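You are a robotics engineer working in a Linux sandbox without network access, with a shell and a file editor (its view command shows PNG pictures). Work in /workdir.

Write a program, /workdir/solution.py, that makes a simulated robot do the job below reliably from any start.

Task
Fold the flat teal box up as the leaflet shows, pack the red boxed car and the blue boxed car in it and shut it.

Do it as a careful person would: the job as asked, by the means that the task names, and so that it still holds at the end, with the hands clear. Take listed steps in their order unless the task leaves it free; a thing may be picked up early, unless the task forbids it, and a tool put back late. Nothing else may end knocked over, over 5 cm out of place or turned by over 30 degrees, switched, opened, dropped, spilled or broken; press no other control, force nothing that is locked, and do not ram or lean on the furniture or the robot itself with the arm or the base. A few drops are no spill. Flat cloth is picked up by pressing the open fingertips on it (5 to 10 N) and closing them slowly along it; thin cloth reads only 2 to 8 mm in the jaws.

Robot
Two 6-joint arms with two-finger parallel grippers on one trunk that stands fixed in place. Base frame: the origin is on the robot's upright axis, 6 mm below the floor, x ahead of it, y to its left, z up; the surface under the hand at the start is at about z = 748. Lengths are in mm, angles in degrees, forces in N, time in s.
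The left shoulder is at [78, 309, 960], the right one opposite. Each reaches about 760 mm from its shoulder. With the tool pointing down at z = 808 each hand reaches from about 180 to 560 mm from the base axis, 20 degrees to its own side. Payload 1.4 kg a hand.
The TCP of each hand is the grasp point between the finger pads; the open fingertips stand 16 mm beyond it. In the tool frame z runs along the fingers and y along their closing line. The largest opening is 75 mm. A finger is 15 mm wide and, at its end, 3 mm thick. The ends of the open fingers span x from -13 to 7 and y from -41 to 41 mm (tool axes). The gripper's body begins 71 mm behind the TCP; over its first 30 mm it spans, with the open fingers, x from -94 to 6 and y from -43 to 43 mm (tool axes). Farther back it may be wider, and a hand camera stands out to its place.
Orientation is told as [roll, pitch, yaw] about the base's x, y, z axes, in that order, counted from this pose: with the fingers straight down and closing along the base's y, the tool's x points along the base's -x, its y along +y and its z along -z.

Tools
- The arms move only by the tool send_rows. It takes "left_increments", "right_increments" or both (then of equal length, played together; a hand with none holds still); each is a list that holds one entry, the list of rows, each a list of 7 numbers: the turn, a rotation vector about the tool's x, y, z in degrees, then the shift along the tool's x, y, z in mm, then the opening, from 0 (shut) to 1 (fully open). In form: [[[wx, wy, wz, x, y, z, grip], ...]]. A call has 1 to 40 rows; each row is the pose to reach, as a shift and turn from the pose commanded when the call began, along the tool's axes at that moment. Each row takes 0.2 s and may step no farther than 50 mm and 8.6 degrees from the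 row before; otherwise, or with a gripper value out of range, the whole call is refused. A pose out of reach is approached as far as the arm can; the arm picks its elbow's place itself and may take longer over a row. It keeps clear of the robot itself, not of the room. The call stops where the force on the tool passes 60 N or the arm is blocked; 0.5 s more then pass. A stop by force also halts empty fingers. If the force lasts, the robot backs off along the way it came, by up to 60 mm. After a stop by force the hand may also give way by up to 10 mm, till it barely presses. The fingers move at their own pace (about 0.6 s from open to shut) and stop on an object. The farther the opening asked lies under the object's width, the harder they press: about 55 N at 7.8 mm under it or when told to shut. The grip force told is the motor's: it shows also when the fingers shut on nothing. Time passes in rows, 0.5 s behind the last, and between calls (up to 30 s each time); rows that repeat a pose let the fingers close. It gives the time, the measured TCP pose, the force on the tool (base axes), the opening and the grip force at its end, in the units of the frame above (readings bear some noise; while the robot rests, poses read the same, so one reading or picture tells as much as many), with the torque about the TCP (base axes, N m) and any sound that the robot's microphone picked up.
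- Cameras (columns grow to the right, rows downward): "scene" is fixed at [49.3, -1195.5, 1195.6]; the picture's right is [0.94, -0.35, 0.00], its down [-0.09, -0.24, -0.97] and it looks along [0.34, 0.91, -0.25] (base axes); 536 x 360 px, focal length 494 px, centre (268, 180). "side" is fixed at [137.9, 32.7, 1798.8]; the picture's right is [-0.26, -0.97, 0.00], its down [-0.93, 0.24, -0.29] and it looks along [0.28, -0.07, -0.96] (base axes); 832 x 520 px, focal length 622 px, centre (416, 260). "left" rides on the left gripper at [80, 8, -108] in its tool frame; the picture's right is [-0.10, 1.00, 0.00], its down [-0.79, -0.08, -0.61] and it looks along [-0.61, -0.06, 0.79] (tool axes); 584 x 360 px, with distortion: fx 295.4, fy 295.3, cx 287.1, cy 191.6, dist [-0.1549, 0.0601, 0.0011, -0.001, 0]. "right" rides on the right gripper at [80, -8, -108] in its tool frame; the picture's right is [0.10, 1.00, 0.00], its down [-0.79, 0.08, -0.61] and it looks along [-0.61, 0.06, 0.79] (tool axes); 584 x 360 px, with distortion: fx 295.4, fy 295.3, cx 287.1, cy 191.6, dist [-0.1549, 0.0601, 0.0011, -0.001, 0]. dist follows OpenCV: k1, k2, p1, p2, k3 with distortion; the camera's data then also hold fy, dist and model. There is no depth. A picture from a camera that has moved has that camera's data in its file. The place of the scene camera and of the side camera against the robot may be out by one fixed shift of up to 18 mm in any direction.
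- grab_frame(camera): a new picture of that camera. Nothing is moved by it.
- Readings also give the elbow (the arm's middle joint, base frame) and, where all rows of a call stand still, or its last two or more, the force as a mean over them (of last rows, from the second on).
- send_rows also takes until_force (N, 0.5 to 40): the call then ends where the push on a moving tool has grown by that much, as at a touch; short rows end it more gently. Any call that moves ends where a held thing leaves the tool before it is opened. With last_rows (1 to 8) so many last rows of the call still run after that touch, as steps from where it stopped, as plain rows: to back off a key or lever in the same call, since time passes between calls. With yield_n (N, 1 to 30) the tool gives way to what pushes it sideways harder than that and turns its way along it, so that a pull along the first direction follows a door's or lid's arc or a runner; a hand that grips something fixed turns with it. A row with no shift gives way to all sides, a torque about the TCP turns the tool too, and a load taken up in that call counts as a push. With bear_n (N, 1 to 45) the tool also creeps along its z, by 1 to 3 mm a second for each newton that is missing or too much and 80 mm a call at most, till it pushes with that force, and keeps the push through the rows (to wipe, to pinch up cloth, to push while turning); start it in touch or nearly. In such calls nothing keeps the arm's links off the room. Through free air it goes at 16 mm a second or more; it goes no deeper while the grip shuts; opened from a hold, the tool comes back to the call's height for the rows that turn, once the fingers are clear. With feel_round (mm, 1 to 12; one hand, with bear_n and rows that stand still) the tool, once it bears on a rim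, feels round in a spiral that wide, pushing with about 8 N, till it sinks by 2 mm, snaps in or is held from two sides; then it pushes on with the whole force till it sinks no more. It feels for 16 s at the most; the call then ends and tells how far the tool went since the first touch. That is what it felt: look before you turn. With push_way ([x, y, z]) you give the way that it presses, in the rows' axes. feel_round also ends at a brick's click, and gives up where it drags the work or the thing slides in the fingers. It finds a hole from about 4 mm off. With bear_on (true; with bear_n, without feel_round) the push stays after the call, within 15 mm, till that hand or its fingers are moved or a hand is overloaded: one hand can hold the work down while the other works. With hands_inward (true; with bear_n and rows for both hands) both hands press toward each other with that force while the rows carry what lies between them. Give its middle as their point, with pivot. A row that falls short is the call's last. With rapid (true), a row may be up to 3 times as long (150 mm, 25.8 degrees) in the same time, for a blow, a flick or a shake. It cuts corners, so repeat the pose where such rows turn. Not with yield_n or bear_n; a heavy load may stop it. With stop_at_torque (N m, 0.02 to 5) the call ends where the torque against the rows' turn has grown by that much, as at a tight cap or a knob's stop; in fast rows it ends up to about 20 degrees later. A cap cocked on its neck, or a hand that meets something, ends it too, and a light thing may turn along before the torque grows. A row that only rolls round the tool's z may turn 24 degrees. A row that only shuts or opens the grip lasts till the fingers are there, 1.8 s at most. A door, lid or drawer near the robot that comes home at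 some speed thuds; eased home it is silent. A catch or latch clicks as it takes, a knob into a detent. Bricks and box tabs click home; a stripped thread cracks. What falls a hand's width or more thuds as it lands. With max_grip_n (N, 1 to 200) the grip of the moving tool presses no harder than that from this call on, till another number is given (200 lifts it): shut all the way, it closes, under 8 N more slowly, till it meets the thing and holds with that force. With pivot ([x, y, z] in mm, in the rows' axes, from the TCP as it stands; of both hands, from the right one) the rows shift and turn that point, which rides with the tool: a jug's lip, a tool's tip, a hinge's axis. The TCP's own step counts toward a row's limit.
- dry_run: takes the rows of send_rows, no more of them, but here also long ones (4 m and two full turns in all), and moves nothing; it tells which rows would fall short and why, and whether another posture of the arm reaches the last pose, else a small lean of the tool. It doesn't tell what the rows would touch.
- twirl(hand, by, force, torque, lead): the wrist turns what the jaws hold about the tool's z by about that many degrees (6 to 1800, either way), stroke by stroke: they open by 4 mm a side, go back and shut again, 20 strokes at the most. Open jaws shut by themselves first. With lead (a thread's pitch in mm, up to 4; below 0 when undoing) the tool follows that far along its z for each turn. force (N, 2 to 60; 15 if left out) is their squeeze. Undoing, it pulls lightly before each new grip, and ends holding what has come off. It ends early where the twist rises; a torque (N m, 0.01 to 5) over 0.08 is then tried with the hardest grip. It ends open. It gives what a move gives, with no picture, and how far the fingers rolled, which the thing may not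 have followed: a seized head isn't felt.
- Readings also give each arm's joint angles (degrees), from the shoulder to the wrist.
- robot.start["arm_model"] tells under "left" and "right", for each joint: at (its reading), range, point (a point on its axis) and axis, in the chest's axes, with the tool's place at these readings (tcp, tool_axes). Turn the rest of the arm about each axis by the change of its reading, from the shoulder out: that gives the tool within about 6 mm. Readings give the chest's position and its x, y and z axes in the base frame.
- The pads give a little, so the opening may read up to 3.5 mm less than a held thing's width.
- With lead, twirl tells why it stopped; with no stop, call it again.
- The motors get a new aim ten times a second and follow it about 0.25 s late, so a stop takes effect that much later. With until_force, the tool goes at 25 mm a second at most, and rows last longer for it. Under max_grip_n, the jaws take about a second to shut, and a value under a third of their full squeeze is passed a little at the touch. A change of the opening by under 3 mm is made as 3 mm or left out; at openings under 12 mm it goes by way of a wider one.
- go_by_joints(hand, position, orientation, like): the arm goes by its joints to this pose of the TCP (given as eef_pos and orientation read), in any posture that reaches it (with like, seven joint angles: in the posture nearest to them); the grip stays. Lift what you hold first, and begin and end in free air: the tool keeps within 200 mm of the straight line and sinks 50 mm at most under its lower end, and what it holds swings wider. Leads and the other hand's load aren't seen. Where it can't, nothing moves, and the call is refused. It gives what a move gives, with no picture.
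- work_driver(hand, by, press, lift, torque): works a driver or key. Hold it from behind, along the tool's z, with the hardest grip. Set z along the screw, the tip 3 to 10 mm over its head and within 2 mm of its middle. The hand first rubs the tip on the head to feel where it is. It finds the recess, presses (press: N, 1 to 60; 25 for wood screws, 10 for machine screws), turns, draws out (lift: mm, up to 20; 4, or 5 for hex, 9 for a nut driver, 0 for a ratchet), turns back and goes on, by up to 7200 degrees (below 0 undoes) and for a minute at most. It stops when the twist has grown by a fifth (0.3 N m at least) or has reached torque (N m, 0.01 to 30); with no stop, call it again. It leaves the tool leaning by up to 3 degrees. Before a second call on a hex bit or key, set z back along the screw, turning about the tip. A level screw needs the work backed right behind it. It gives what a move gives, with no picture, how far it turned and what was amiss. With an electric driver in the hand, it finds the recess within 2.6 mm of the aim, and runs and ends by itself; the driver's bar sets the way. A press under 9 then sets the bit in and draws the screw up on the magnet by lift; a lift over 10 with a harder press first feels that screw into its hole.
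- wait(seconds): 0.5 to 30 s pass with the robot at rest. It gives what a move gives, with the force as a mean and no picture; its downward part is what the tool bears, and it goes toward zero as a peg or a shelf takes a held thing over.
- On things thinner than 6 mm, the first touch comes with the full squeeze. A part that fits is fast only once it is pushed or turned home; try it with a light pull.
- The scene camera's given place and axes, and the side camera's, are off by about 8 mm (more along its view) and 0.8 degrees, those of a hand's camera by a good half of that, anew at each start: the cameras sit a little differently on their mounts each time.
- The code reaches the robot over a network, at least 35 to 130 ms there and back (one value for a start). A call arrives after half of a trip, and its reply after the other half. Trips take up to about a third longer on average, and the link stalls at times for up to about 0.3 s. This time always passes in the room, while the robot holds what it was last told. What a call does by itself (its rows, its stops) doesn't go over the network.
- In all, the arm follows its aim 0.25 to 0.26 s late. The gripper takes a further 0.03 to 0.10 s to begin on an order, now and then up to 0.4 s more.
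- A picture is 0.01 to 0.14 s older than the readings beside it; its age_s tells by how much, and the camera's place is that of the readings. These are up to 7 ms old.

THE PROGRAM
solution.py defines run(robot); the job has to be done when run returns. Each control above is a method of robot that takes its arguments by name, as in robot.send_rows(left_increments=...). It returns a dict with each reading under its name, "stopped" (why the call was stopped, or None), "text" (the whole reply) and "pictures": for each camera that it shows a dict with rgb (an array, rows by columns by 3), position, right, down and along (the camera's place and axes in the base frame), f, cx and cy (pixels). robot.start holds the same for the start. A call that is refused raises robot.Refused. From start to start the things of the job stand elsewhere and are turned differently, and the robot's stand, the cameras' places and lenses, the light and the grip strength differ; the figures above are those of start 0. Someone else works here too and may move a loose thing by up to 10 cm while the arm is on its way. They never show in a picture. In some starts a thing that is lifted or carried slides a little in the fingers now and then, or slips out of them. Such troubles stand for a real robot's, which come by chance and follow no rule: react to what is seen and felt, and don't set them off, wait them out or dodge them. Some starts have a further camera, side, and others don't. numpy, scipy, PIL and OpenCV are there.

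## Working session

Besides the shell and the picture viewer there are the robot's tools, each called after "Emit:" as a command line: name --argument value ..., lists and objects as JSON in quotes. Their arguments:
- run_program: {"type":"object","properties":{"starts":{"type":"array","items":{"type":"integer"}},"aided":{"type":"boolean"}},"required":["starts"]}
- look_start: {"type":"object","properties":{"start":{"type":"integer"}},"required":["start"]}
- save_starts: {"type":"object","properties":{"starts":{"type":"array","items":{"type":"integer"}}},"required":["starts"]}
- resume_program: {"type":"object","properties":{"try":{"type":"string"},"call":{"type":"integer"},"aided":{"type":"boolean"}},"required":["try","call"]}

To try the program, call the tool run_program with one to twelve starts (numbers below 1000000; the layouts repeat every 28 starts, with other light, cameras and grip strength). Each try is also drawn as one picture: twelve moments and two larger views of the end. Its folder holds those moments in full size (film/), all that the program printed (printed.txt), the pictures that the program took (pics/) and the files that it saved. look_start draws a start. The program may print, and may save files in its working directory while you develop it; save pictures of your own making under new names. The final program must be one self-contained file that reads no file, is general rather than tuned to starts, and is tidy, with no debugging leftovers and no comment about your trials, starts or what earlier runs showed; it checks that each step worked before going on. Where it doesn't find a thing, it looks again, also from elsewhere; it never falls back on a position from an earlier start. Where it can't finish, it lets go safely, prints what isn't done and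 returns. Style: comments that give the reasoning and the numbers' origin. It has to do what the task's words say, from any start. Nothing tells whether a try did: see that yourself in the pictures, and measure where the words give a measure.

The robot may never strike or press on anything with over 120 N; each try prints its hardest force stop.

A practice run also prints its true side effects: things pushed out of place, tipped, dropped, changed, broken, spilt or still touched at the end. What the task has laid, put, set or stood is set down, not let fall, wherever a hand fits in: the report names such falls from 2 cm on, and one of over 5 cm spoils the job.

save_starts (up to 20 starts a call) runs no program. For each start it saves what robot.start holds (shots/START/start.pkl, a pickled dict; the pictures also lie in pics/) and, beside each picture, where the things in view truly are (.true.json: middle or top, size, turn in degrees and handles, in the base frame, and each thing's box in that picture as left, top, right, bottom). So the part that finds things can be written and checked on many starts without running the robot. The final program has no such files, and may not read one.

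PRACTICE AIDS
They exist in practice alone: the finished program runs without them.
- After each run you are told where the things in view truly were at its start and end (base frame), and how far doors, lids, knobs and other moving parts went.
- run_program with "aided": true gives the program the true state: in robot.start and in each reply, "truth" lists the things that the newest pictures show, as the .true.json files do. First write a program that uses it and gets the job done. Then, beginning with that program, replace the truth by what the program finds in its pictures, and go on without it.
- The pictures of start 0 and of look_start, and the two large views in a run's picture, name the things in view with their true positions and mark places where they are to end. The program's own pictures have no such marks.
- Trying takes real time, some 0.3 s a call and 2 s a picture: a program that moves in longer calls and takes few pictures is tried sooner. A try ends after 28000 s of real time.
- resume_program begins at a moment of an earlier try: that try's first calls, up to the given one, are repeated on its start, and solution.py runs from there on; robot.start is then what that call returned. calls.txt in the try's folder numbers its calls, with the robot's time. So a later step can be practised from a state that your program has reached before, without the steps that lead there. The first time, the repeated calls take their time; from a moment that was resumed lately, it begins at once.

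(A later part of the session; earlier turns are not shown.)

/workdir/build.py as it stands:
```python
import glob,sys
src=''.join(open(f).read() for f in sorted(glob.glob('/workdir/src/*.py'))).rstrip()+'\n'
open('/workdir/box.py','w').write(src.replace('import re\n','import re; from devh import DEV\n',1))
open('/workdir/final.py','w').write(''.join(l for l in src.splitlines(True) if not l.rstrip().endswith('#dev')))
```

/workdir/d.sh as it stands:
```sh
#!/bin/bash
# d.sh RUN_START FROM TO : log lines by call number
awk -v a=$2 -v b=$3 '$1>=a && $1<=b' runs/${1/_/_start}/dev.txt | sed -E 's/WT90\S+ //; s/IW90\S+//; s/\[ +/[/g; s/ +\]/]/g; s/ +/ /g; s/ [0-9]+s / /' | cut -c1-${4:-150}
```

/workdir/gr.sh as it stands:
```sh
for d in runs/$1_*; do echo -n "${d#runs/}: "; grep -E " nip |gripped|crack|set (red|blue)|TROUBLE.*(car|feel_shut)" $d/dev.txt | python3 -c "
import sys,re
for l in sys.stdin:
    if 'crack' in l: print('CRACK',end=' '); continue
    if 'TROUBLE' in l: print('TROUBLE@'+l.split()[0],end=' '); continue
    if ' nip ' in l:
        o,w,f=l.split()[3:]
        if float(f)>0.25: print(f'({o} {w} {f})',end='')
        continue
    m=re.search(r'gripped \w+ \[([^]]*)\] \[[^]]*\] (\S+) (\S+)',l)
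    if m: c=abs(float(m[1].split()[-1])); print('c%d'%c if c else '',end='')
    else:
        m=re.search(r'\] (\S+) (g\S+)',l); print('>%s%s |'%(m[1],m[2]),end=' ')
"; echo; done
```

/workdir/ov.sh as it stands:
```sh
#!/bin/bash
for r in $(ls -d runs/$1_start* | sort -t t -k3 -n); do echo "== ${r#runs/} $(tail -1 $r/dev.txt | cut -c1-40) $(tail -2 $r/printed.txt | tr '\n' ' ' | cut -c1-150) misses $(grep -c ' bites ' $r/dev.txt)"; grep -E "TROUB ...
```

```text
truly, at the start (base frame, mm): flat teal box middle [419.0, -65.0, 744.0], turned -105.0 degrees; boxed car middle [456.0, 181.0, 756.0], turned -36.0 degrees; flat teal box inside top [420.0, -66.0, 746.0], turned -105.0 degrees; boxed car middle [394.0, -236.0, 756.0], turned -73.0 degrees; block battery middle [300.0, 436.0, 753.0], turned -88.0 degrees; knurled top nut middle [288.0, 511.0, 754.0], turned -178.0 degrees; battery cover middle [303.0, 356.0, 756.0], turned -88.0 degrees; square mast middle [442.0, 400.0, 828.0], turned -88.0 degrees; white lamp pod middle [282.0, 600.0, 755.0], turned -88.0 degrees; start tree base middle [431.0, 570.0, 763.0], turned -88.0 degrees; flat teal box right front ear middle [304.0, -137.0, 744.0], turned to -0.0 degrees (shut 90.0, open 0.0); flat teal box right side middle [394.0, -160.0, 744.0], turned to 0.0 degrees (shut 90.0, open 0.0); flat teal box front wall middle [331.0, -42.0, 744.0], turned to -0.0 degrees (shut 90.0, open 0.0); flat teal box wall top middle [307.0, -36.0, 744.0], turned to -0.0 degrees (shut 90.0, open 0.0); flat teal box inner wall middle [283.0, -30.0, 744.0], turned to 0.0 degrees (shut 90.0, open 0.0); flat teal box right back ear middle [481.0, -183.0, 744.0], turned to 0.0 degrees (shut 90.0, open 0.0)
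truly, at the end (base frame, mm): flat teal box middle [331.0, 32.0, 744.0], turned -155.0 degrees; boxed car middle [363.0, 38.0, 759.0], turned -65.0 degrees; flat teal box inside top [332.0, 31.0, 746.0], turned -155.0 degrees; boxed car middle [308.0, 15.0, 759.0], turned 114.0 degrees; battery cover middle [303.0, 356.0, 756.0], turned -88.0 degrees; square mast middle [442.0, 400.0, 828.0], turned -88.0 degrees; flat teal box wall top middle [303.0, 92.0, 788.0], turned to 82.2 degrees (shut 90.0, open 0.0); flat teal box left front ear middle [349.0, 113.0, 766.0], turned to 89.5 degrees (shut 90.0, open 0.0); flat teal box front wall middle [302.0, 95.0, 766.0], turned to 89.4 degrees (shut 90.0, open 0.0); flat teal box inner wall middle [305.0, 89.0, 767.0], turned to 96.7 degrees (shut 90.0, open 0.0); crank pulley middle [377.0, -402.0, 751.0], turned -88.0 degrees; flat teal box lid flap middle [307.0, 85.0, 770.0], turned to 86.5 degrees (shut 90.0, open 0.0); block battery middle [300.0, 436.0, 753.0], turned -88.0 degrees; flat teal box right front ear middle [258.0, 72.0, 766.0], turned to 89.5 degrees (shut 90.0, open 0.0); flat teal box left lid wing middle [398.0, 59.0, 771.0], turned to 88.8 degrees (shut 90.0, open 0.0); flat teal box left side middle [401.0, 65.0, 766.0], turned to 89.1 degrees (shut 90.0, open 0.0)
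truly, parts that move: flat teal box right front ear turns from 90 (shut) to 0 (open) degrees: -0 at the start, -0 to 144.4 on the way, 89.5 at the end; flat teal box right side turns from 90 (shut) to 0 (open) degrees: 0 at the start, 0 to 123.4 on the way, 89.1 at the end; flat teal box front wall turns from 90 (shut) to 0 (open) degrees: -0 at the start, -0 to 90.7 on the way, 89.4 at the end; flat teal box wall top turns from 90 (shut) to 0 (open) degrees: -0 at the start, -0 to 85.3 on the way, 82.2 at the end; flat teal box inner wall turns from 90 (shut) to 0 (open) degrees: 0 at the start, 0 to 119 on the way, 96.7 at the end; flat teal box right back ear turns from 90 (shut) to 0 (open) degrees: 0 at the start, -0.3 to 172 on the way, 89.4 at the end; flat teal box left front ear turns from 90 (shut) to 0 (open) degrees: -0 at the start, -41.2 to 154.4 on the way, 89.5 at the end; flat teal box left side turns from 90 (shut) to 0 (open) degrees: 0 at the start, 0 to 150.4 on the way, 89.1 at the end

start 6: the program ran to its end; ended at 1003 s after 600 calls; force stops 0; side effects: none; picture: runs/108_start6/film.png
truly, at the start (base frame, mm): flat teal box middle [438.0, -33.0, 737.0], turned -83.0 degrees; boxed car middle [379.0, 178.0, 750.0], turned -63.0 degrees; flat teal box inside top [440.0, -33.0, 738.0], turned -83.0 degrees; boxed car middle [303.0, -311.0, 751.0], turned -69.0 degrees; carburetor middle [279.0, -494.0, 747.0], turned -96.0 degrees; block battery middle [338.0, 425.0, 745.0], turned -96.0 degrees; knurled top nut middle [337.0, 501.0, 746.0], turned 174.0 degrees; battery cover middle [329.0, 346.0, 747.0], turned -96.0 degrees; crank pulley middle [293.0, -415.0, 744.0], turned -96.0 degrees; square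 mast middle [473.0, 370.0, 815.0], turned -96.0 degrees; white lamp pod middle [344.0, 591.0, 747.0], turned -96.0 degrees; finned valve cover middle [388.0, -506.0, 745.0], turned -96.0 degrees; intake manifold middle [402.0, -427.0, 746.0], turned -96.0 degrees; start tree base middle [487.0, 539.0, 754.0], turned -96.0 degrees; model engine leaflet middle [551.0, -656.0, 868.0], turned -96.0 degrees
truly, at the end (base frame, mm): flat teal box middle [317.0, 41.0, 737.0], turned -156.0 degrees; boxed car middle [346.0, 48.0, 753.0], turned -66.0 degrees; flat teal box inside top [318.0, 39.0, 738.0], turned -156.0 degrees; boxed car middle [291.0, 21.0, 753.0], turned 113.0 degrees; battery cover middle [329.0, 346.0, 747.0], turned -96.0 degrees; flat teal box wall top middle [291.0, 101.0, 780.0], turned to 80.3 degrees (shut 90.0, open 0.0); flat teal box left front ear middle [336.0, 121.0, 759.0], turned to 89.5 degrees (shut 90.0, open 0.0); square mast middle [473.0, 370.0, 815.0], turned -96.0 degrees; flat teal box front wall middle [289.0, 104.0, 758.0], turned to 89.4 degrees (shut 90.0, open 0.0); crank pulley middle [293.0, -415.0, 744.0], turned -96.0 degrees; flat teal box lid flap middle [294.0, 93.0, 765.0], turned to 87.3 degrees (shut 90.0, open 0.0); flat teal box inner wall middle [292.0, 98.0, 760.0], turned to 98.6 degrees (shut 90.0, open 0.0); block battery middle [338.0, 425.0, 745.0], turned -96.0 degrees; flat teal box right front ear middle [245.0, 81.0, 759.0], turned to 89.5 degrees (shut 90.0, open 0.0); intake manifold middle [402.0, -427.0, 746.0], turned -96.0 degrees; flat teal box left lid wing middle [385.0, 66.0, 765.0], turned to 90.7 degrees (shut 90.0, open 0.0)
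truly, parts that move: flat teal box right front ear turns from 90 (shut) to 0 (open) degrees: -0 at the start, -0.5 to 145.7 on the way, 89.5 at the end; flat teal box right side turns from 90 (shut) to 0 (open) degrees: 0 at the start, 0 to 133.3 on the way, 88.9 at the end; flat teal box inner wall turns from 90 (shut) to 0 (open) degrees: 0 at the start, 0 to 121.3 on the way, 98.6 at the end; flat teal box left front ear turns from 90 (shut) to 0 (open) degrees: -0 at the start, -70.1 to 149 on the way, 89.5 at the end; flat teal box wall top turns from 90 (shut) to 0 (open) degrees: -0 at the start, -0 to 86.2 on the way, 80.3 at the end; flat teal box front wall turns from 90 (shut) to 0 (open) degrees: -0 at the start, -0 to 90.7 on the way, 89.4 at the end; flat teal box left side turns from 90 (shut) to 0 (open) degrees: 0 at the start, 0 to 158.7 on the way, 88.9 at the end; flat teal box left back ear turns from 90 (shut) to 0 (open) degrees: 0 at the start, -70.1 to 172 on the way, 89.3 at the end

start 8: the program ran to its end; ended at 852 s after 499 calls; force stops 0; side effects: none; picture: runs/108_start8/film.png
truly, at the start (base frame, mm): flat teal box middle [438.0, 54.0, 739.0], turned -74.0 degrees; boxed car middle [377.0, 239.0, 753.0], turned 134.0 degrees; flat teal box inside top [440.0, 55.0, 741.0], turned -74.0 degrees; boxed car middle [518.0, -223.0, 753.0], turned -34.0 degrees; carburetor middle [352.0, -401.0, 750.0], turned -95.0 degrees; crank pulley middle [364.0, -321.0, 747.0], turned -95.0 degrees; flat teal box left front ear middle [322.0, 123.0, 739.0], turned to -0.0 degrees (shut 90.0, open 0.0); finned valve cover middle [462.0, -410.0, 747.0], turned -95.0 degrees; flat teal box left side middle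 [411.0, 148.0, 739.0], turned to 0.0 degrees (shut 90.0, open 0.0); flat teal box wall top middle [327.0, 22.0, 739.0], turned to -0.0 degrees (shut 90.0, open 0.0); flat teal box inner wall middle [304.0, 15.0, 739.0], turned to 0.0 degrees (shut 90.0, open 0.0); flat teal box front wall middle [351.0, 29.0, 739.0], turned to -0.0 degrees (shut 90.0, open 0.0); intake manifold middle [473.0, -330.0, 750.0], turned -95.0 degrees; flat teal box left back ear middle [498.0, 173.0, 739.0], turned to 0.0 degrees (shut 90.0, open 0.0); flat teal box right front ear middle [376.0, -66.0, 739.0], turned to -0.0 degrees (shut 90.0, open 0.0); flat teal box back wall middle [526.0, 79.0, 739.0], turned to -0.0 degrees (shut 90.0, open 0.0)
truly, at the end (base frame, mm): flat teal box middle [326.0, 29.0, 739.0], turned -158.0 degrees; boxed car middle [355.0, 34.0, 756.0], turned 112.0 degrees; flat teal box inside top [327.0, 27.0, 741.0], turned -158.0 degrees; boxed car middle [299.0, 12.0, 756.0], turned 110.0 degrees; crank pulley middle [364.0, -321.0, 747.0], turned -95.0 degrees; flat teal box wall top middle [301.0, 90.0, 783.0], turned to 83.2 degrees (shut 90.0, open 0.0); carburetor middle [352.0, -401.0, 750.0], turned -95.0 degrees; flat teal box left front ear middle [347.0, 109.0, 761.0], turned to 89.5 degrees (shut 90.0, open 0.0); flat teal box front wall middle [300.0, 93.0, 761.0], turned to 89.3 degrees (shut 90.0, open 0.0); flat teal box inner wall middle [303.0, 87.0, 762.0], turned to 95.8 degrees (shut 90.0, open 0.0); flat teal box lid flap middle [305.0, 83.0, 761.0], turned to 85.1 degrees (shut 90.0, open 0.0); battery cover middle [375.0, 440.0, 750.0], turned -95.0 degrees; intake manifold middle [473.0, -330.0, 750.0], turned -95.0 degrees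; flat teal box right front ear middle [255.0, 72.0, 761.0], turned to 89.5 degrees (shut 90.0, open 0.0); flat teal box right back ear middle [302.0, -52.0, 761.0], turned to 89.5 degrees (shut 90.0, open 0.0); flat teal box left side middle [397.0, 58.0, 761.0], turned to 89.5 degrees (shut 90.0, open 0.0)
truly, parts that move: flat teal box left front ear turns from 90 (shut) to 0 (open) degrees: -0 at the start, -54.2 to 146.1 on the way, 89.5 at the end; flat teal box left side turns from 90 (shut) to 0 (open) degrees: 0 at the start, 0 to 154.2 on the way, 89.5 at the end; flat teal box wall top turns from 90 (shut) to 0 (open) degrees: -0 at the start, -0 to 98.7 on the way, 83.2 at the end; flat teal box inner wall turns from 90 (shut) to 0 (open) degrees: 0 at the start, 0 to 122.2 on the way, 95.8 at the end; flat teal box front wall turns from 90 (shut) to 0 (open) degrees: -0 at the start, -0 to 90.8 on the way, 89.3 at the end; flat teal box left back ear turns from 90 (shut) to 0 (open) degrees: 0 at the start, -54.1 to 172 on the way, 89.3 at the end; flat teal box right front ear turns from 90 (shut) to 0 (open) degrees: -0 at the start, -0.2 to 150.6 on the way, 89.5 at the end; flat teal box back wall turns from 90 (shut) to 0 (open) degrees: -0 at the start, -1.5 to 90.6 on the way, 87.2 at the end

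start 9: the program ran to its end; ended at 912 s after 543 calls; force stops 0; side effects: none; picture: runs/108_start9/film.png
truly, at the start (base frame, mm): flat teal box middle [420.0, 21.0, 739.0], turned -75.0 degrees; boxed car middle [446.0, 237.0, 752.0], turned 171.0 degrees; flat teal box inside top [421.0, 22.0, 741.0], turned -75.0 degrees; boxed car middle [377.0, -180.0, 752.0], turned 25.0 degrees; flat teal box left side middle [394.0, 116.0, 739.0], turned to 0.0 degrees (shut 90.0, open 0.0); flat teal box left front ear middle [305.0, 92.0, 739.0], turned to -0.0 degrees (shut 90.0, open 0.0); flat teal box left back ear middle [481.0, 139.0, 739.0], turned to 0.0 degrees (shut 90.0, open 0.0); carburetor middle [377.0, -442.0, 751.0], turned -87.0 degrees; square mast middle [419.0, 443.0, 830.0], turned -87.0 degrees; battery cover middle [281.0, 394.0, 752.0], turned -87.0 degrees; crank pulley middle [377.0, -361.0, 747.0], turned -87.0 degrees; flat teal box front wall middle [332.0, -2.0, 739.0], turned to -0.0 degrees (shut 90.0, open 0.0); flat teal box wall top middle [308.0, -9.0, 739.0], turned to -0.0 degrees (shut 90.0, open 0.0); flat teal box inner wall middle [284.0, -15.0, 739.0], turned to 0.0 degrees (shut 90.0, open 0.0); flat teal box back wall middle [508.0, 45.0, 739.0], turned to -0.0 degrees (shut 90.0, open 0.0); flat teal box left lid wing middle [570.0, 153.0, 739.0], turned to 0.0 degrees (shut 90.0, open 0.0)
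truly, at the end (base frame, mm): flat teal box middle [347.0, 28.0, 739.0], turned -159.0 degrees; boxed car middle [375.0, 36.0, 755.0], turned 111.0 degrees; flat teal box inside top [347.0, 27.0, 741.0], turned -159.0 degrees; boxed car middle [320.0, 15.0, 755.0], turned 111.0 degrees; square mast middle [419.0, 443.0, 830.0], turned -87.0 degrees; crank pulley middle [377.0, -361.0, 747.0], turned -87.0 degrees; battery cover middle [281.0, 394.0, 752.0], turned -87.0 degrees; flat teal box wall top middle [323.0, 90.0, 783.0], turned to 79.4 degrees (shut 90.0, open 0.0); flat teal box left front ear middle [369.0, 108.0, 761.0], turned to 89.5 degrees (shut 90.0, open 0.0); flat teal box front wall middle [322.0, 93.0, 761.0], turned to 89.4 degrees (shut 90.0, open 0.0); flat teal box inner wall middle [324.0, 86.0, 763.0], turned to 99.5 degrees (shut 90.0, open 0.0); flat teal box lid flap middle [326.0, 82.0, 759.0], turned to 84.0 degrees (shut 90.0, open 0.0); carburetor middle [377.0, -442.0, 751.0], turned -87.0 degrees; flat teal box right front ear middle [277.0, 72.0, 761.0], turned to 89.5 degrees (shut 90.0, open 0.0); intake manifold middle [487.0, -355.0, 750.0], turned -87.0 degrees; flat teal box right back ear middle [322.0, -52.0, 761.0], turned to 89.6 degrees (shut 90.0, open 0.0)
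truly, parts that move: flat teal box left side turns from 90 (shut) to 0 (open) degrees: 0 at the start, 0 to 150.6 on the way, 89.7 at the end; flat teal box left front ear turns from 90 (shut) to 0 (open) degrees: -0 at the start, -42.2 to 145.4 on the way, 89.5 at the end; flat teal box left back ear turns from 90 (shut) to 0 (open) degrees: 0 at the start, -42.1 to 172 on the way, 89.5 at the end; flat teal box front wall turns from 90 (shut) to 0 (open) degrees: -0 at the start, -0 to 90.7 on the way, 89.4 at the end; flat teal box wall top turns from 90 (shut) to 0 (open) degrees: -0 at the start, -0 to 83.6 on the way, 79.4 at the end; flat teal box inner wall turns from 90 (shut) to 0 (open) degrees: 0 at the start, 0 to 118.7 on the way, 99.5 at the end; flat teal box back wall turns from 90 (shut) to 0 (open) degrees: -0 at the start, -0.8 to 90.6 on the way, 87.3 at the end; flat teal box left lid wing turns from 90 (shut) to 0 (open) degrees: 0 at the start, 0 to 172 on the way, 97.1 at the end

start 14: the program ran to its end; ended at 884 s after 492 calls; force stops 0; side effects: none; picture: runs/108_start14/film.png
truly, at the start (base frame, mm): flat teal box middle [494.0, -13.0, 741.0], turned -166.0 degrees; boxed car middle [502.0, 323.0, 755.0], turned -118.0 degrees; flat teal box inside top [495.0, -14.0, 743.0], turned -166.0 degrees; boxed car middle [311.0, -27.0, 754.0], turned 141.0 degrees; finned valve cover middle [398.0, -411.0, 749.0], turned -96.0 degrees; carburetor middle [289.0, -399.0, 753.0], turned -96.0 degrees; model engine leaflet middle [563.0, -558.0, 872.0], turned -96.0 degrees; intake manifold middle [412.0, -332.0, 751.0], turned -96.0 degrees; crank pulley middle [302.0, -320.0, 749.0], turned -96.0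 degrees; battery cover middle [330.0, 441.0, 752.0], turned -96.0 degrees; block battery middle [338.0, 520.0, 750.0], turned -96.0 degrees; knurled top nut middle [336.0, 596.0, 751.0], turned 174.0 degrees; square mast middle [473.0, 466.0, 824.0], turned -96.0 degrees; white lamp pod middle [342.0, 686.0, 752.0], turned -96.0 degrees; flat teal box right lid wing middle [453.0, -208.0, 741.0], turned to 0.0 degrees (shut 90.0, open 0.0); flat teal box lid flap middle [557.0, -262.0, 741.0], turned to 0.0 degrees (shut 90.0, open 0.0)
truly, at the end (base frame, mm): flat teal box middle [340.0, 37.0, 741.0], turned -155.0 degrees; boxed car middle [372.0, 46.0, 757.0], turned 116.0 degrees; flat teal box inside top [341.0, 36.0, 743.0], turned -155.0 degrees; boxed car middle [318.0, 20.0, 757.0], turned -65.0 degrees; intake manifold middle [412.0, -332.0, 751.0], turned -96.0 degrees; flat teal box wall top middle [312.0, 97.0, 785.0], turned to 82.0 degrees (shut 90.0, open 0.0); flat teal box left front ear middle [358.0, 118.0, 763.0], turned to 89.5 degrees (shut 90.0, open 0.0); flat teal box front wall middle [311.0, 100.0, 763.0], turned to 89.4 degrees (shut 90.0, open 0.0); flat teal box inner wall middle [314.0, 94.0, 764.0], turned to 96.9 degrees (shut 90.0, open 0.0); flat teal box lid flap middle [316.0, 90.0, 767.0], turned to 86.4 degrees (shut 90.0, open 0.0); finned valve cover middle [398.0, -411.0, 749.0], turned -96.0 degrees; battery cover middle [330.0, 441.0, 752.0], turned -96.0 degrees; flat teal box right front ear middle [267.0, 76.0, 763.0], turned to 89.5 degrees (shut 90.0, open 0.0); square mast middle [473.0, 466.0, 824.0], turned -96.0 degrees; flat teal box left side middle [410.0, 70.0, 763.0], turned to 89.1 degrees (shut 90.0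, open 0.0); flat teal box left lid wing middle [407.0, 64.0, 768.0], turned to 91.2 degrees (shut 90.0, open 0.0)
truly, parts that move: flat teal box right lid wing turns from 90 (shut) to 0 (open) degrees: 0 at the start, 0 to 172 on the way, 91.4 at the end; flat teal box lid flap turns from 90 (shut) to 0 (open) degrees: 0 at the start, 0 to 125.6 on the way, 86.4 at the end; flat teal box right back ear turns from 90 (shut) to 0 (open) degrees: 0 at the start, -4.3 to 172 on the way, 89.5 at the end; flat teal box inner wall turns from 90 (shut) to 0 (open) degrees: 0 at the start, 0 to 119.2 on the way, 96.9 at the end; flat teal box right front ear turns from 90 (shut) to 0 (open) degrees: -0 at the start, -4.3 to 147 on the way, 89.5 at the end; flat teal box wall top turns from 90 (shut) to 0 (open) degrees: -0 at the start, -0 to 84.2 on the way, 82 at the end; flat teal box lid turns from 90 (shut) to 0 (open) degrees: 0 at the start, -0.1 to 93.1 on the way, 93.1 at the end; flat teal box front wall turns from 90 (shut) to 0 (open) degrees: -0 at the start, -0 to 90.7 on the way, 89.4 at the end

start 15: the program ran to its end; ended at 2404 s after 1122 calls; force stops 0; side effects: none; picture: runs/108_start15/film.png
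truly, at the start (base frame, mm): flat teal box middle [441.0, 126.0, 743.0], turned -82.0 degrees; boxed car middle [302.0, 301.0, 755.0], turned -27.0 degrees; flat teal box inside top [442.0, 126.0, 744.0], turned -82.0 degrees; boxed car middle [479.0, -92.0, 755.0], turned 3.0 degrees; carburetor middle [378.0, -335.0, 754.0], turned -85.0 degrees; flat teal box left front ear middle [335.0, 210.0, 743.0], turned to -0.0 degrees (shut 90.0, open 0.0); flat teal box left side middle [427.0, 223.0, 743.0], turned to 0.0 degrees (shut 90.0, open 0.0); crank pulley middle [377.0, -255.0, 750.0], turned -85.0 degrees; flat teal box wall top middle [326.0, 110.0, 743.0], turned to -0.0 degrees (shut 90.0, open 0.0); flat teal box front wall middle [351.0, 114.0, 743.0], turned to -0.0 degrees (shut 90.0, open 0.0); flat teal box inner wall middle [302.0, 107.0, 743.0], turned to 0.0 degrees (shut 90.0, open 0.0); finned valve cover middle [488.0, -326.0, 751.0], turned -85.0 degrees; flat teal box left back ear middle [516.0, 235.0, 743.0], turned to 0.0 degrees (shut 90.0, open 0.0); intake manifold middle [486.0, -246.0, 753.0], turned -85.0 degrees; flat teal box right front ear middle [362.0, 16.0, 743.0], turned to -0.0 degrees (shut 90.0, open 0.0); flat teal box back wall middle [531.0, 138.0, 743.0], turned to -0.0 degrees (shut 90.0, open 0.0)
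truly, at the end (base frame, mm): flat teal box middle [344.0, 26.0, 743.0], turned -156.0 degrees; boxed car middle [374.0, 32.0, 758.0], turned -66.0 degrees; flat teal box inside top [345.0, 24.0, 744.0], turned -156.0 degrees; boxed car middle [320.0, 9.0, 758.0], turned 114.0 degrees; crank pulley middle [377.0, -255.0, 750.0], turned -85.0 degrees; carburetor middle [378.0, -335.0, 754.0], turned -85.0 degrees; flat teal box wall top middle [318.0, 86.0, 787.0], turned to 76.5 degrees (shut 90.0, open 0.0); flat teal box left front ear middle [363.0, 106.0, 765.0], turned to 89.6 degrees (shut 90.0, open 0.0); flat teal box front wall middle [316.0, 89.0, 765.0], turned to 89.5 degrees (shut 90.0, open 0.0); flat teal box inner wall middle [319.0, 82.0, 766.0], turned to 102.3 degrees (shut 90.0, open 0.0); intake manifold middle [480.0, -250.0, 753.0], turned -86.0 degrees; flat teal box lid flap middle [321.0, 78.0, 766.0], turned to 85.5 degrees (shut 90.0, open 0.0); finned valve cover middle [488.0, -326.0, 751.0], turned -85.0 degrees; flat teal box right front ear middle [272.0, 66.0, 765.0], turned to 89.6 degrees (shut 90.0, open 0.0); flat teal box right back ear middle [323.0, -56.0, 765.0], turned to 89.7 degrees (shut 90.0, open 0.0); flat teal box left side middle [415.0, 57.0, 765.0], turned to 89.3 degrees (shut 90.0, open 0.0)
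truly, parts that move: flat teal box left front ear turns from 90 (shut) to 0 (open) degrees: -0 at the start, -50.6 to 143.7 on the way, 89.6 at the end; flat teal box left side turns from 90 (shut) to 0 (open) degrees: 0 at the start, 0 to 153 on the way, 89.3 at the end; flat teal box wall top turns from 90 (shut) to 0 (open) degrees: -0 at the start, -0 to 85 on the way, 76.5 at the end; flat teal box front wall turns from 90 (shut) to 0 (open) degrees: -0 at the start, -0 to 90.7 on the way, 89.5 at the end; flat teal box inner wall turns from 90 (shut) to 0 (open) degrees: 0 at the start, 0 to 119.2 on the way, 102.3 at the end; flat teal box left back ear turns from 90 (shut) to 0 (open) degrees: 0 at the start, -50.6 to 172 on the way, 89.6 at the end; flat teal box right front ear turns from 90 (shut) to 0 (open) degrees: -0 at the start, -0 to 144.5 on the way, 89.6 at the end; flat teal box back wall turns from 90 (shut) to 0 (open) degrees: -0 at the start, -0.8 to 90.6 on the way, 87.2 at the end
```

```bash
cd /workdir && ./gr.sh 108; ./ov.sh 108
```

```text
108_start0: (34.82 35.2 3.5)>35.2g4 | TROUBLE@47 (35.18 35.2 3.0)(34.71 35.2 4.6)>35.2g5 | (35.38 35.2 1.9)(34.77 35.2 4.8)>35.0g5 | TROUBLE@394 (35.82 35.5 1.0)(35.01 35.2 4.1)>35.2g4 | 
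108_start1: (34.41 34.5 2.8)(33.95 34.3 4.1)>34.3g4 | (34.47 34.5 2.4)(33.95 34.3 4.0)>34.3g4 | (35.02 34.8 1.0)(34.15 34.3 3.1)(33.87 34.3 4.1)>34.3g5 | (34.47 34.5 2.6)(34.01 34.3 4.5)>34.3g3 | 
108_start14: (38.11 37.8 1.4)(37.41 37.6 4.1)>37.6g3 | (37.38 37.4 1.3)(36.76 37.2 4.7)>37.2g4 | (37.91 37.6 0.7)(37.02 37.4 3.5)>37.4g4 | (37.45 37.4 2.2)(36.76 37.2 4.5)>37.2g4 | 
108_start15: (38.45 38.0 0.6)(37.45 37.0 0.3)(36.45 36.5 2.3)(35.88 36.2 5.2)>36.2g5 | (36.55 36.5 2.1)(35.88 36.4 4.9)>36.4g5 | (39.38 39.0 0.4)(38.45 38.0 0.3)(36.45 36.4 2.6)(35.91 36.2 5.2)>36.2g5 | (35.95 36.4 4.5)>36.4g4 | 
108_start16: (39.18 38.8 0.9)(38.35 38.4 2.4)(37.75 38.1 3.9)>38.1g4 | (39.55 39.4 1.0)(38.71 38.8 3.1)(38.22 38.4 3.4)(37.81 38.1 3.7)>38.1g4 | (39.01 38.8 1.2)(38.22 38.1 2.5)(37.68 38.1 4.2)>38.1g4 | (38.55 38.4 0.3)(37.55 37.8 2.8)(37.15 37.5 3.8)>37.5g4 | 
108_start25: (36.75 36.5 0.4)(35.78 35.7 2.0)(35.18 35.5 4.1)>35.5g3 | (36.06 35.9 1.9)(35.45 35.5 4.0)>35.5g3 | (36.47 36.1 0.8)(35.58 35.5 2.8)(35.05 35.3 4.7)>35.3g4 | (36.41 36.1 0.5)(35.52 35.5 3.4)(35.05 35.3 4.0)>35.5g5 | 
108_start3: (34.81 34.7 1.1)(34.02 34.3 3.5)>34.3g4 | (34.28 34.3 2.6)(33.68 33.9 4.4)>33.9g5 | (34.47 34.3 2.0)(33.81 33.9 4.6)>33.9g4 | (34.41 34.3 2.2)(33.81 33.9 4.4)>33.9g4 | 
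108_start4: (38.47 38.4 1.2)(37.62 38.0 3.7)>38.0g4 | (38.47 38.4 1.1)(37.68 38.0 4.1)c1>38.0g4 | (38.11 38.0 1.8)(37.41 37.6 4.1)>37.6g5 | (37.62 38.0 3.2)(37.28 37.6 4.5)>37.6g5 | 
108_start5: (38.47 38.6 3.6)>38.6g4 | (39.17 38.9 0.7)(38.28 38.6 4.1)>38.6g4 | TROUBLE@390 (39.22 39.3 2.0)(38.65 38.9 4.0)c2>38.6g2 | (38.46 38.6 2.9)(38.11 38.6 4.4)>38.6g5 | 
108_start6: (34.37 34.0 0.6)(33.38 33.7 3.4)(32.98 33.5 5.1)>33.3g4 | TROUBLE@124 (33.31 33.5 3.3)(32.88 33.3 5.1)>33.1g4 | (32.85 33.1 4.3)>33.1g4 | (33.38 33.3 1.7)(32.75 33.1 4.8)>33.1g5 | 
108_start8: (33.43 33.5 1.8)(32.81 33.1 4.6)>33.1g5 | (33.46 33.5 2.2)(32.86 33.1 4.3)>33.1g4 | (33.43 33.5 1.1)(32.81 33.1 4.9)>33.1g5 | (34.46 34.2 0.8)(33.66 33.8 3.6)>33.5g2 | 
108_start9: (33.32 33.4 1.9)(32.71 33.1 4.0)>33.1g4 | (34.51 34.3 0.4)(33.55 33.6 2.5)(33.05 33.1 3.8)>33.1g4 | (33.32 33.4 2.5)(32.71 33.1 4.8)>33.1g5 | (33.45 33.4 1.5)(32.78 33.1 3.9)>33.1g4 | 
== 108_start0 492 840s DONE  misses 0
47 the red car does not get down lay_out:1834 put_aside:1322 set_car_down:1299  
394 the red car does not get down pack_red:1896 pack:1348 set_car_down:1299  
== 108_start1 520 904s DONE  misses 0
145 233s NOTE ['stopped in row 3 (left hand): the force on the tool passed its limit at 60 N (the readings are from after the stop) one']
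145 stopped in row 3 (left hand): the force on the tool passed its limit at 60 N (the readings are from after the stop) fold_sides:1852 raise_side_wal
317 stopped in row 9 (right hand): the held thing left the tool fold_wings:1883 <genexpr>:1883 crease:1428 straddle:1486 <319 65 740 -68 0> LW30
== 108_start3 484 852s DONE  misses 0
== 108_start4 451 825s DONE  misses 0
== 108_start5 518 970s DONE  misses 3
390 the red car is not where it was pack_red:1896 pack:1335 pick_car:1274 <331 32 744 -65 0> WT82
== 108_start6 600 1003s DONE  misses 1
124 nothing is between the fingers lay_out:1834 put_aside:1317 pick_car:1283 feel_shut:303  
372 613s NOTE ['stopped in row 13 (right hand): the arm was blocked one']
372 stopped in row 13 (right hand): the arm was blocked fold_wings:1883 <genexpr>:1883 crease:1428 straddle:1484 <362 58 738 -76 0> RW17
== 108_start8 499 852s DONE  misses 0
== 108_start9 543 912s DONE  misses 0
158 stopped in row 7 (left hand): the held thing left the tool fold_sides:1852 raise_side_wall:1446 crease:1428 straddle:1486 <352 6 740 -1 0> LS27
353 stopped in row 9 (right hand): the held thing left the tool fold_wings:1883 <genexpr>:1883 crease:1428 straddle:1486 <339 57 740 -69 0> FL33
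== 108_start14 492 884s DONE  misses 0
105 stopped in row 7 (left hand): the held thing left the tool lay_out:1841 raise_side_wall:1446 crease:1428 straddle:1486 <428 8 741 -68 0> RS28
== 108_start15 1122 2404s DONE  misses 59
493 the left wing does not stay up fold_wings:1883  
672 the left wing does not stay up fold_wings:1883  
851 the left wing does not stay up fold_wings:1883  
1072 the lid has sprung open shut:1812 check_shut:1821 <345 26 743 -66 0> BW52 FL48 LID52 RBE88
== 108_start16 521 902s DONE  misses 1
303 531s NOTE ['stopped in row 13 (right hand): the arm was blocked one']
303 stopped in row 13 (right hand): the arm was blocked fold_wings:1883 <genexpr>:1883 crease:1428 straddle:1484 <379 53 737 -78 0> RW18
== 108_start25 535 960s DONE  misses 1
299 560s NOTE ['stopped in row 13 (right hand): the arm was blocked one']
299 stopped in row 13 (right hand): the arm was blocked fold_wings:1883 <genexpr>:1883 crease:1428 straddle:1484 <380 48 739 -79 0> FL1 RW16
387 739s NOTE ['the right forearm leant on something, up to 5 N']
506 902s NOTE ['the right forearm leant on something, up to 13 N']
507 907s NOTE ['the right forearm leant on something, up to 8 N']
```

```bash
cd /workdir; cp -r src src_bak_108; ./d.sh 108_0 40 60 200; echo; ./d.sh 108_0 385 410 200; echo; ./d.sh 108_6 70 135 200 | grep -v " nip "
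```

```text
40 nip 36.82 36.5 0.0
42 nip 35.82 35.5 0.1
44 nip 34.82 35.2 3.5
44 gripped red [92. 0. 0.] [378.5 180.5 755.7] 35.2 g4 <366 -64 747 28 0> 
47 set red [2.1 -2.4 15.1] [488.2 212.5 766.9] 35.2 g4 
47 TROUBLE the red car does not get down lay_out:1834 put_aside:1322 set_car_down:1299 
58 let go 
60 look l 1.00/241 [-0.6 0.2 -0.1 0.]

390 nip 34.77 35.2 4.8
390 gripped red [180. 0. -0.] [-104.3 211.6 7.9] 35.2 g5 <341 36 747 -65 0> WT81
392 over 70 [-8.1 124.4 65.9] 35.0 g4 
394 set red [-0.5 -0.8 14.3] [-3.4 29.2 21.] 35.0 g5 
394 TROUBLE the red car does not get down pack_red:1896 pack:1348 set_car_down:1299 
405 let go 
407 look l 0.98/215 [-0.8 2.3 0.1 -0.] BW?37/36~1.1 FL?67/66~1.6 LBE?92/91~1.2 LW?90/92~1.7 RBE?90/90~1.6 RW?90/90~0.9
410 car red [360. 38.5 747.8] 115 score 0.84 err [2.3 -1.6 0.9]

72 car blue [443. -410. 734.4] 80 score 0.32 err [125.7 -96.3 -30.5]
74 car blue [443. -410. 734.4] 80 score 0.32 err [125.7 -96.3 -30.5]
76 car blue [313.5 -315. 734.4] 110 score 0.92 err [-3.8 -1.3 -0.5]
79 car blue [317. -318.5 734.4] 110 score 0.86 err [-0.3 -4.8 -0.5]
124 TROUBLE nothing is between the fingers lay_out:1834 put_aside:1317 pick_car:1283 feel_shut:303 
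134 let go 
```

```bash
cd /workdir && ./d.sh 108_15 305 400 170
```

```text
307 shut [189.6 -50.3 -10.2] 66.4 g17 <391 49 743 -78 0> 
308 broken [190.1 -46.1 -3.9] 55.0 g8 RW41
309 top 61 61 [190.5 -48.2 -3.7] 49.6 g0 RW55
310 open [190.2 -38. 51.4] 67.3 g0 RW25
312 look r 0.94/134 [-1.4 -1. 0.4 0.7] RW?27/25~1.9
315 shut [189.2 -45.5 -5.5] 58.7 g5 RW42
316 broken [189.3 -40.9 -3.6] 41.2 g0 RW91
317 top 105 44 [189.8 -40.9 -4.] 31.2 g0 RW111
318 over 10 [189.7 -45. -4.4] 11.0 g18 RW155
319 open [191.4 -35.1 49.8] 58.0 g0 RW81
321 look r 0.94/126 [-1.1 -1.3 0.2 0.7] RW?81/81~1.1
324 shut [188.2 -39.7 -4.6] 43.4 g0 
325 broken [188.3 -34.1 -3.6] 37.1 g0 RW109
326 top 102 48 [189.1 -33.3 -4.] 36.7 g0 RW113
327 over 11 [189.2 -38.5 -4.2] 7.4 g12 RW170
328 open [190.1 -30.4 51.4] 57.6 g0 RW92
330 look r 0.95/140 [-1.6 -1.3 0.1 0.7] RW?92/92~0.9
332 carried [-64.2 25.5 23.2] 8.8 g44 <340 53 743 -66 0> 
335 look r 0.90/167 [0.7 0.8 -0. -0.4] 
338 shut [185.6 31.7 -14.3] 66.4 g17 <340 53 744 -66 1> FL2
339 broken [185. 29.2 -8.8] 53.9 g0 
340 top 79 55 [183.8 29.2 -8.6] 43.8 g0 
341 open [190.7 38.6 54.6] 60.2 g0 
343 look r 0.87/135 [0.9 -0.4 -1.2 -0.3] LW?6/1~2.7
344 bites [(0.28, 0.58), (0.02, 0.58), (0.2, 0.5), (0.07, 0.44), (0.13, 0.45)]
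346 shut [186.6 34.9 -14.7] 64.3 g19 <341 54 744 -66 1> LW3
347 broken [187.2 20.9 -6.6] 52.2 g0 <332 51 744 -69 1> LW1
348 top 79 55 [186.6 19.4 -10.2] 43.8 g0 
349 open [189.6 36. 52.5] 61.8 g0 <333 51 744 -68 1> 
351 look r 0.76/141 [1.8 -0.8 -1.1 0.1] LBE87/91~2.0 LW?2/1~2.6
352 bites [(0.02, 0.58), (0.2, 0.5), (0.07, 0.44), (0.13, 0.45)]
354 shut [186.3 41.3 -13.3] 59.4 g14 <334 51 744 -68 1> LW4
355 broken [184.6 36. -11.9] 51.8 g0 LW1
356 top 79 55 [183.1 36.6 -8.5] 41.4 g0 
357 open [190.5 36.4 53.2] 60.2 g0 
359 look r 0.85/146 [1.3 -0.7 -0.9 0.1] LBE87/91~1.9 LW?8/1~2.7
360 bites [(0.2, 0.5), (0.07, 0.44), (0.13, 0.45), (0.02, 0.58)]
362 shut [185.1 34.3 -13.8] 65.2 g20 <335 51 744 -68 1> 
363 broken [184.3 36.5 -7.7] 52.1 g0 
364 top 79 55 [183.9 36.1 -8.6] 43.4 g0 
365 open [189.6 37.5 54.3] 60.7 g0 
367 look r 0.86/147 [1.5 0.2 -0.8 0.2] LBE87/91~1.9 LW?8/1~2.7
368 bites [(0.07, 0.44), (0.13, 0.45), (0.02, 0.58), (0.2, 0.5)]
370 shut [186. 31.3 -13.9] 68.4 g16 <336 52 744 -68 1> 
371 broken [184.7 26.9 -11.8] 52.6 g0 
372 top 79 55 [185.1 27.8 -10.1] 42.4 g0 
373 open [189.4 39.2 54.1] 58.9 g0 
375 look r 0.84/145 [1.6 -0.2 -1. 0.4] LBE86/91~2.0 LW?8/1~2.7
376 bites [(0.13, 0.45), (0.02, 0.58), (0.2, 0.5), (0.07, 0.44)]
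378 shut [186.3 31.4 -13.7] 68.6 g17 <337 52 744 -67 1> 
379 broken [184.2 27.4 -10.1] 52.3 g0 
380 top 79 55 [184.9 28.3 -9.1] 43.8 g0 
381 open [190.6 38.5 53.6] 60.2 g0 
383 look r 0.85/145 [1.6 -0.2 -1. -0.3] LBE86/91~1.9 LW?8/1~2.7
384 bites [(0.02, 0.58), (0.2, 0.5), (0.07, 0.44), (0.13, 0.45)]
386 shut [185.5 41.3 -14.4] 59.3 g15 <338 52 744 -67 1> LW3
387 broken [184.1 36.4 -12.5] 53.6 g0 LW1
388 top 79 55 [183.8 37.1 -8.9] 42.4 g0 
389 open [190.2 36.5 51.6] 61.4 g0 
391 look r 0.85/145 [1.1 -0. -0.9 -0.3] LBE86/91~2.0 LW?8/1~2.7
392 bites [(0.2, 0.5), (0.07, 0.44), (0.13, 0.45), (0.02, 0.58)]
394 shut [184.8 36.9 -14.6] 62.3 g17 <339 52 744 -67 1> 
395 broken [184.2 35.6 -7.4] 53.0 g0 
396 top 79 55 [183.4 35.3 -8.8] 44.4 g0 
397 open [190.2 37.3 54.] 63.4 g0 
399 look r 0.81/139 [0.6 -1. -1.1 -0.1] LBE86/90~2.0 LW?8/1~2.7
400 bites [(0.07, 0.44), (0.13, 0.45), (0.02, 0.58), (0.2, 0.5)]
```

```bash
cd /workdir && python build.py && wc final.py && ls && awk 'length>120' final.py | wc -l
```

```text
 1876 12000 95398 final.py
__pycache__
avg.npy
avg.py
bites.py
box.py
build.py
cal1.py
cal2.py
cal3.py
cal4.py
carset.pkl
core.py
d.sh
devh.py
dry.py
dry2.py
e1.py
e2.py
e3.py
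e4.py
ed.py
final.py
flex.py
gaps.py
geo.py
gr.sh
gripset.pkl
lay.py
ld.py
lg.py
lg2.py
lib0.py
m2.py
mont.py
ov.sh
pics
plan1.py
rall.py
rc.py
rect.py
rl.py
runs
s2.py
s3.py
shots
solution.py
src
src_bak_072
src_bak_073
src_bak_081
src_bak_108
srch.py
st2.py
st3.py
st4.py
st5.py
st6.py
start0
steps.py
t1.py
t10.py
t11.py
t12.py
t13.py
t14.py
t15.py
t16.py
t17.py
t18.py
t19.py
t2.py
t20.pkl
t20.py
t21.py
t22.py
t23.py
t24.py
t25.py
t26.py
t3.py
t30.py
t31.py
t32.py
t33.py
t34.py
t35.py
t36.py
t37.py
t38.py
t39.py
t4.py
t40.py
t41.py
t42.py
t43.py
t44.py
t45.py
t46.py
t47.py
t48.py
t49.py
t5.py
t50.py
t6.py
t7.py
t8.py
t9.py
tab.py
tips.py
v
vis0.py
vt.py
w_all.py
w_bite.py
w_cars.py
w_front.py
w_grip.py
w_grip2.py
w_grip3.py
w_shut.py
wx.py
0
```

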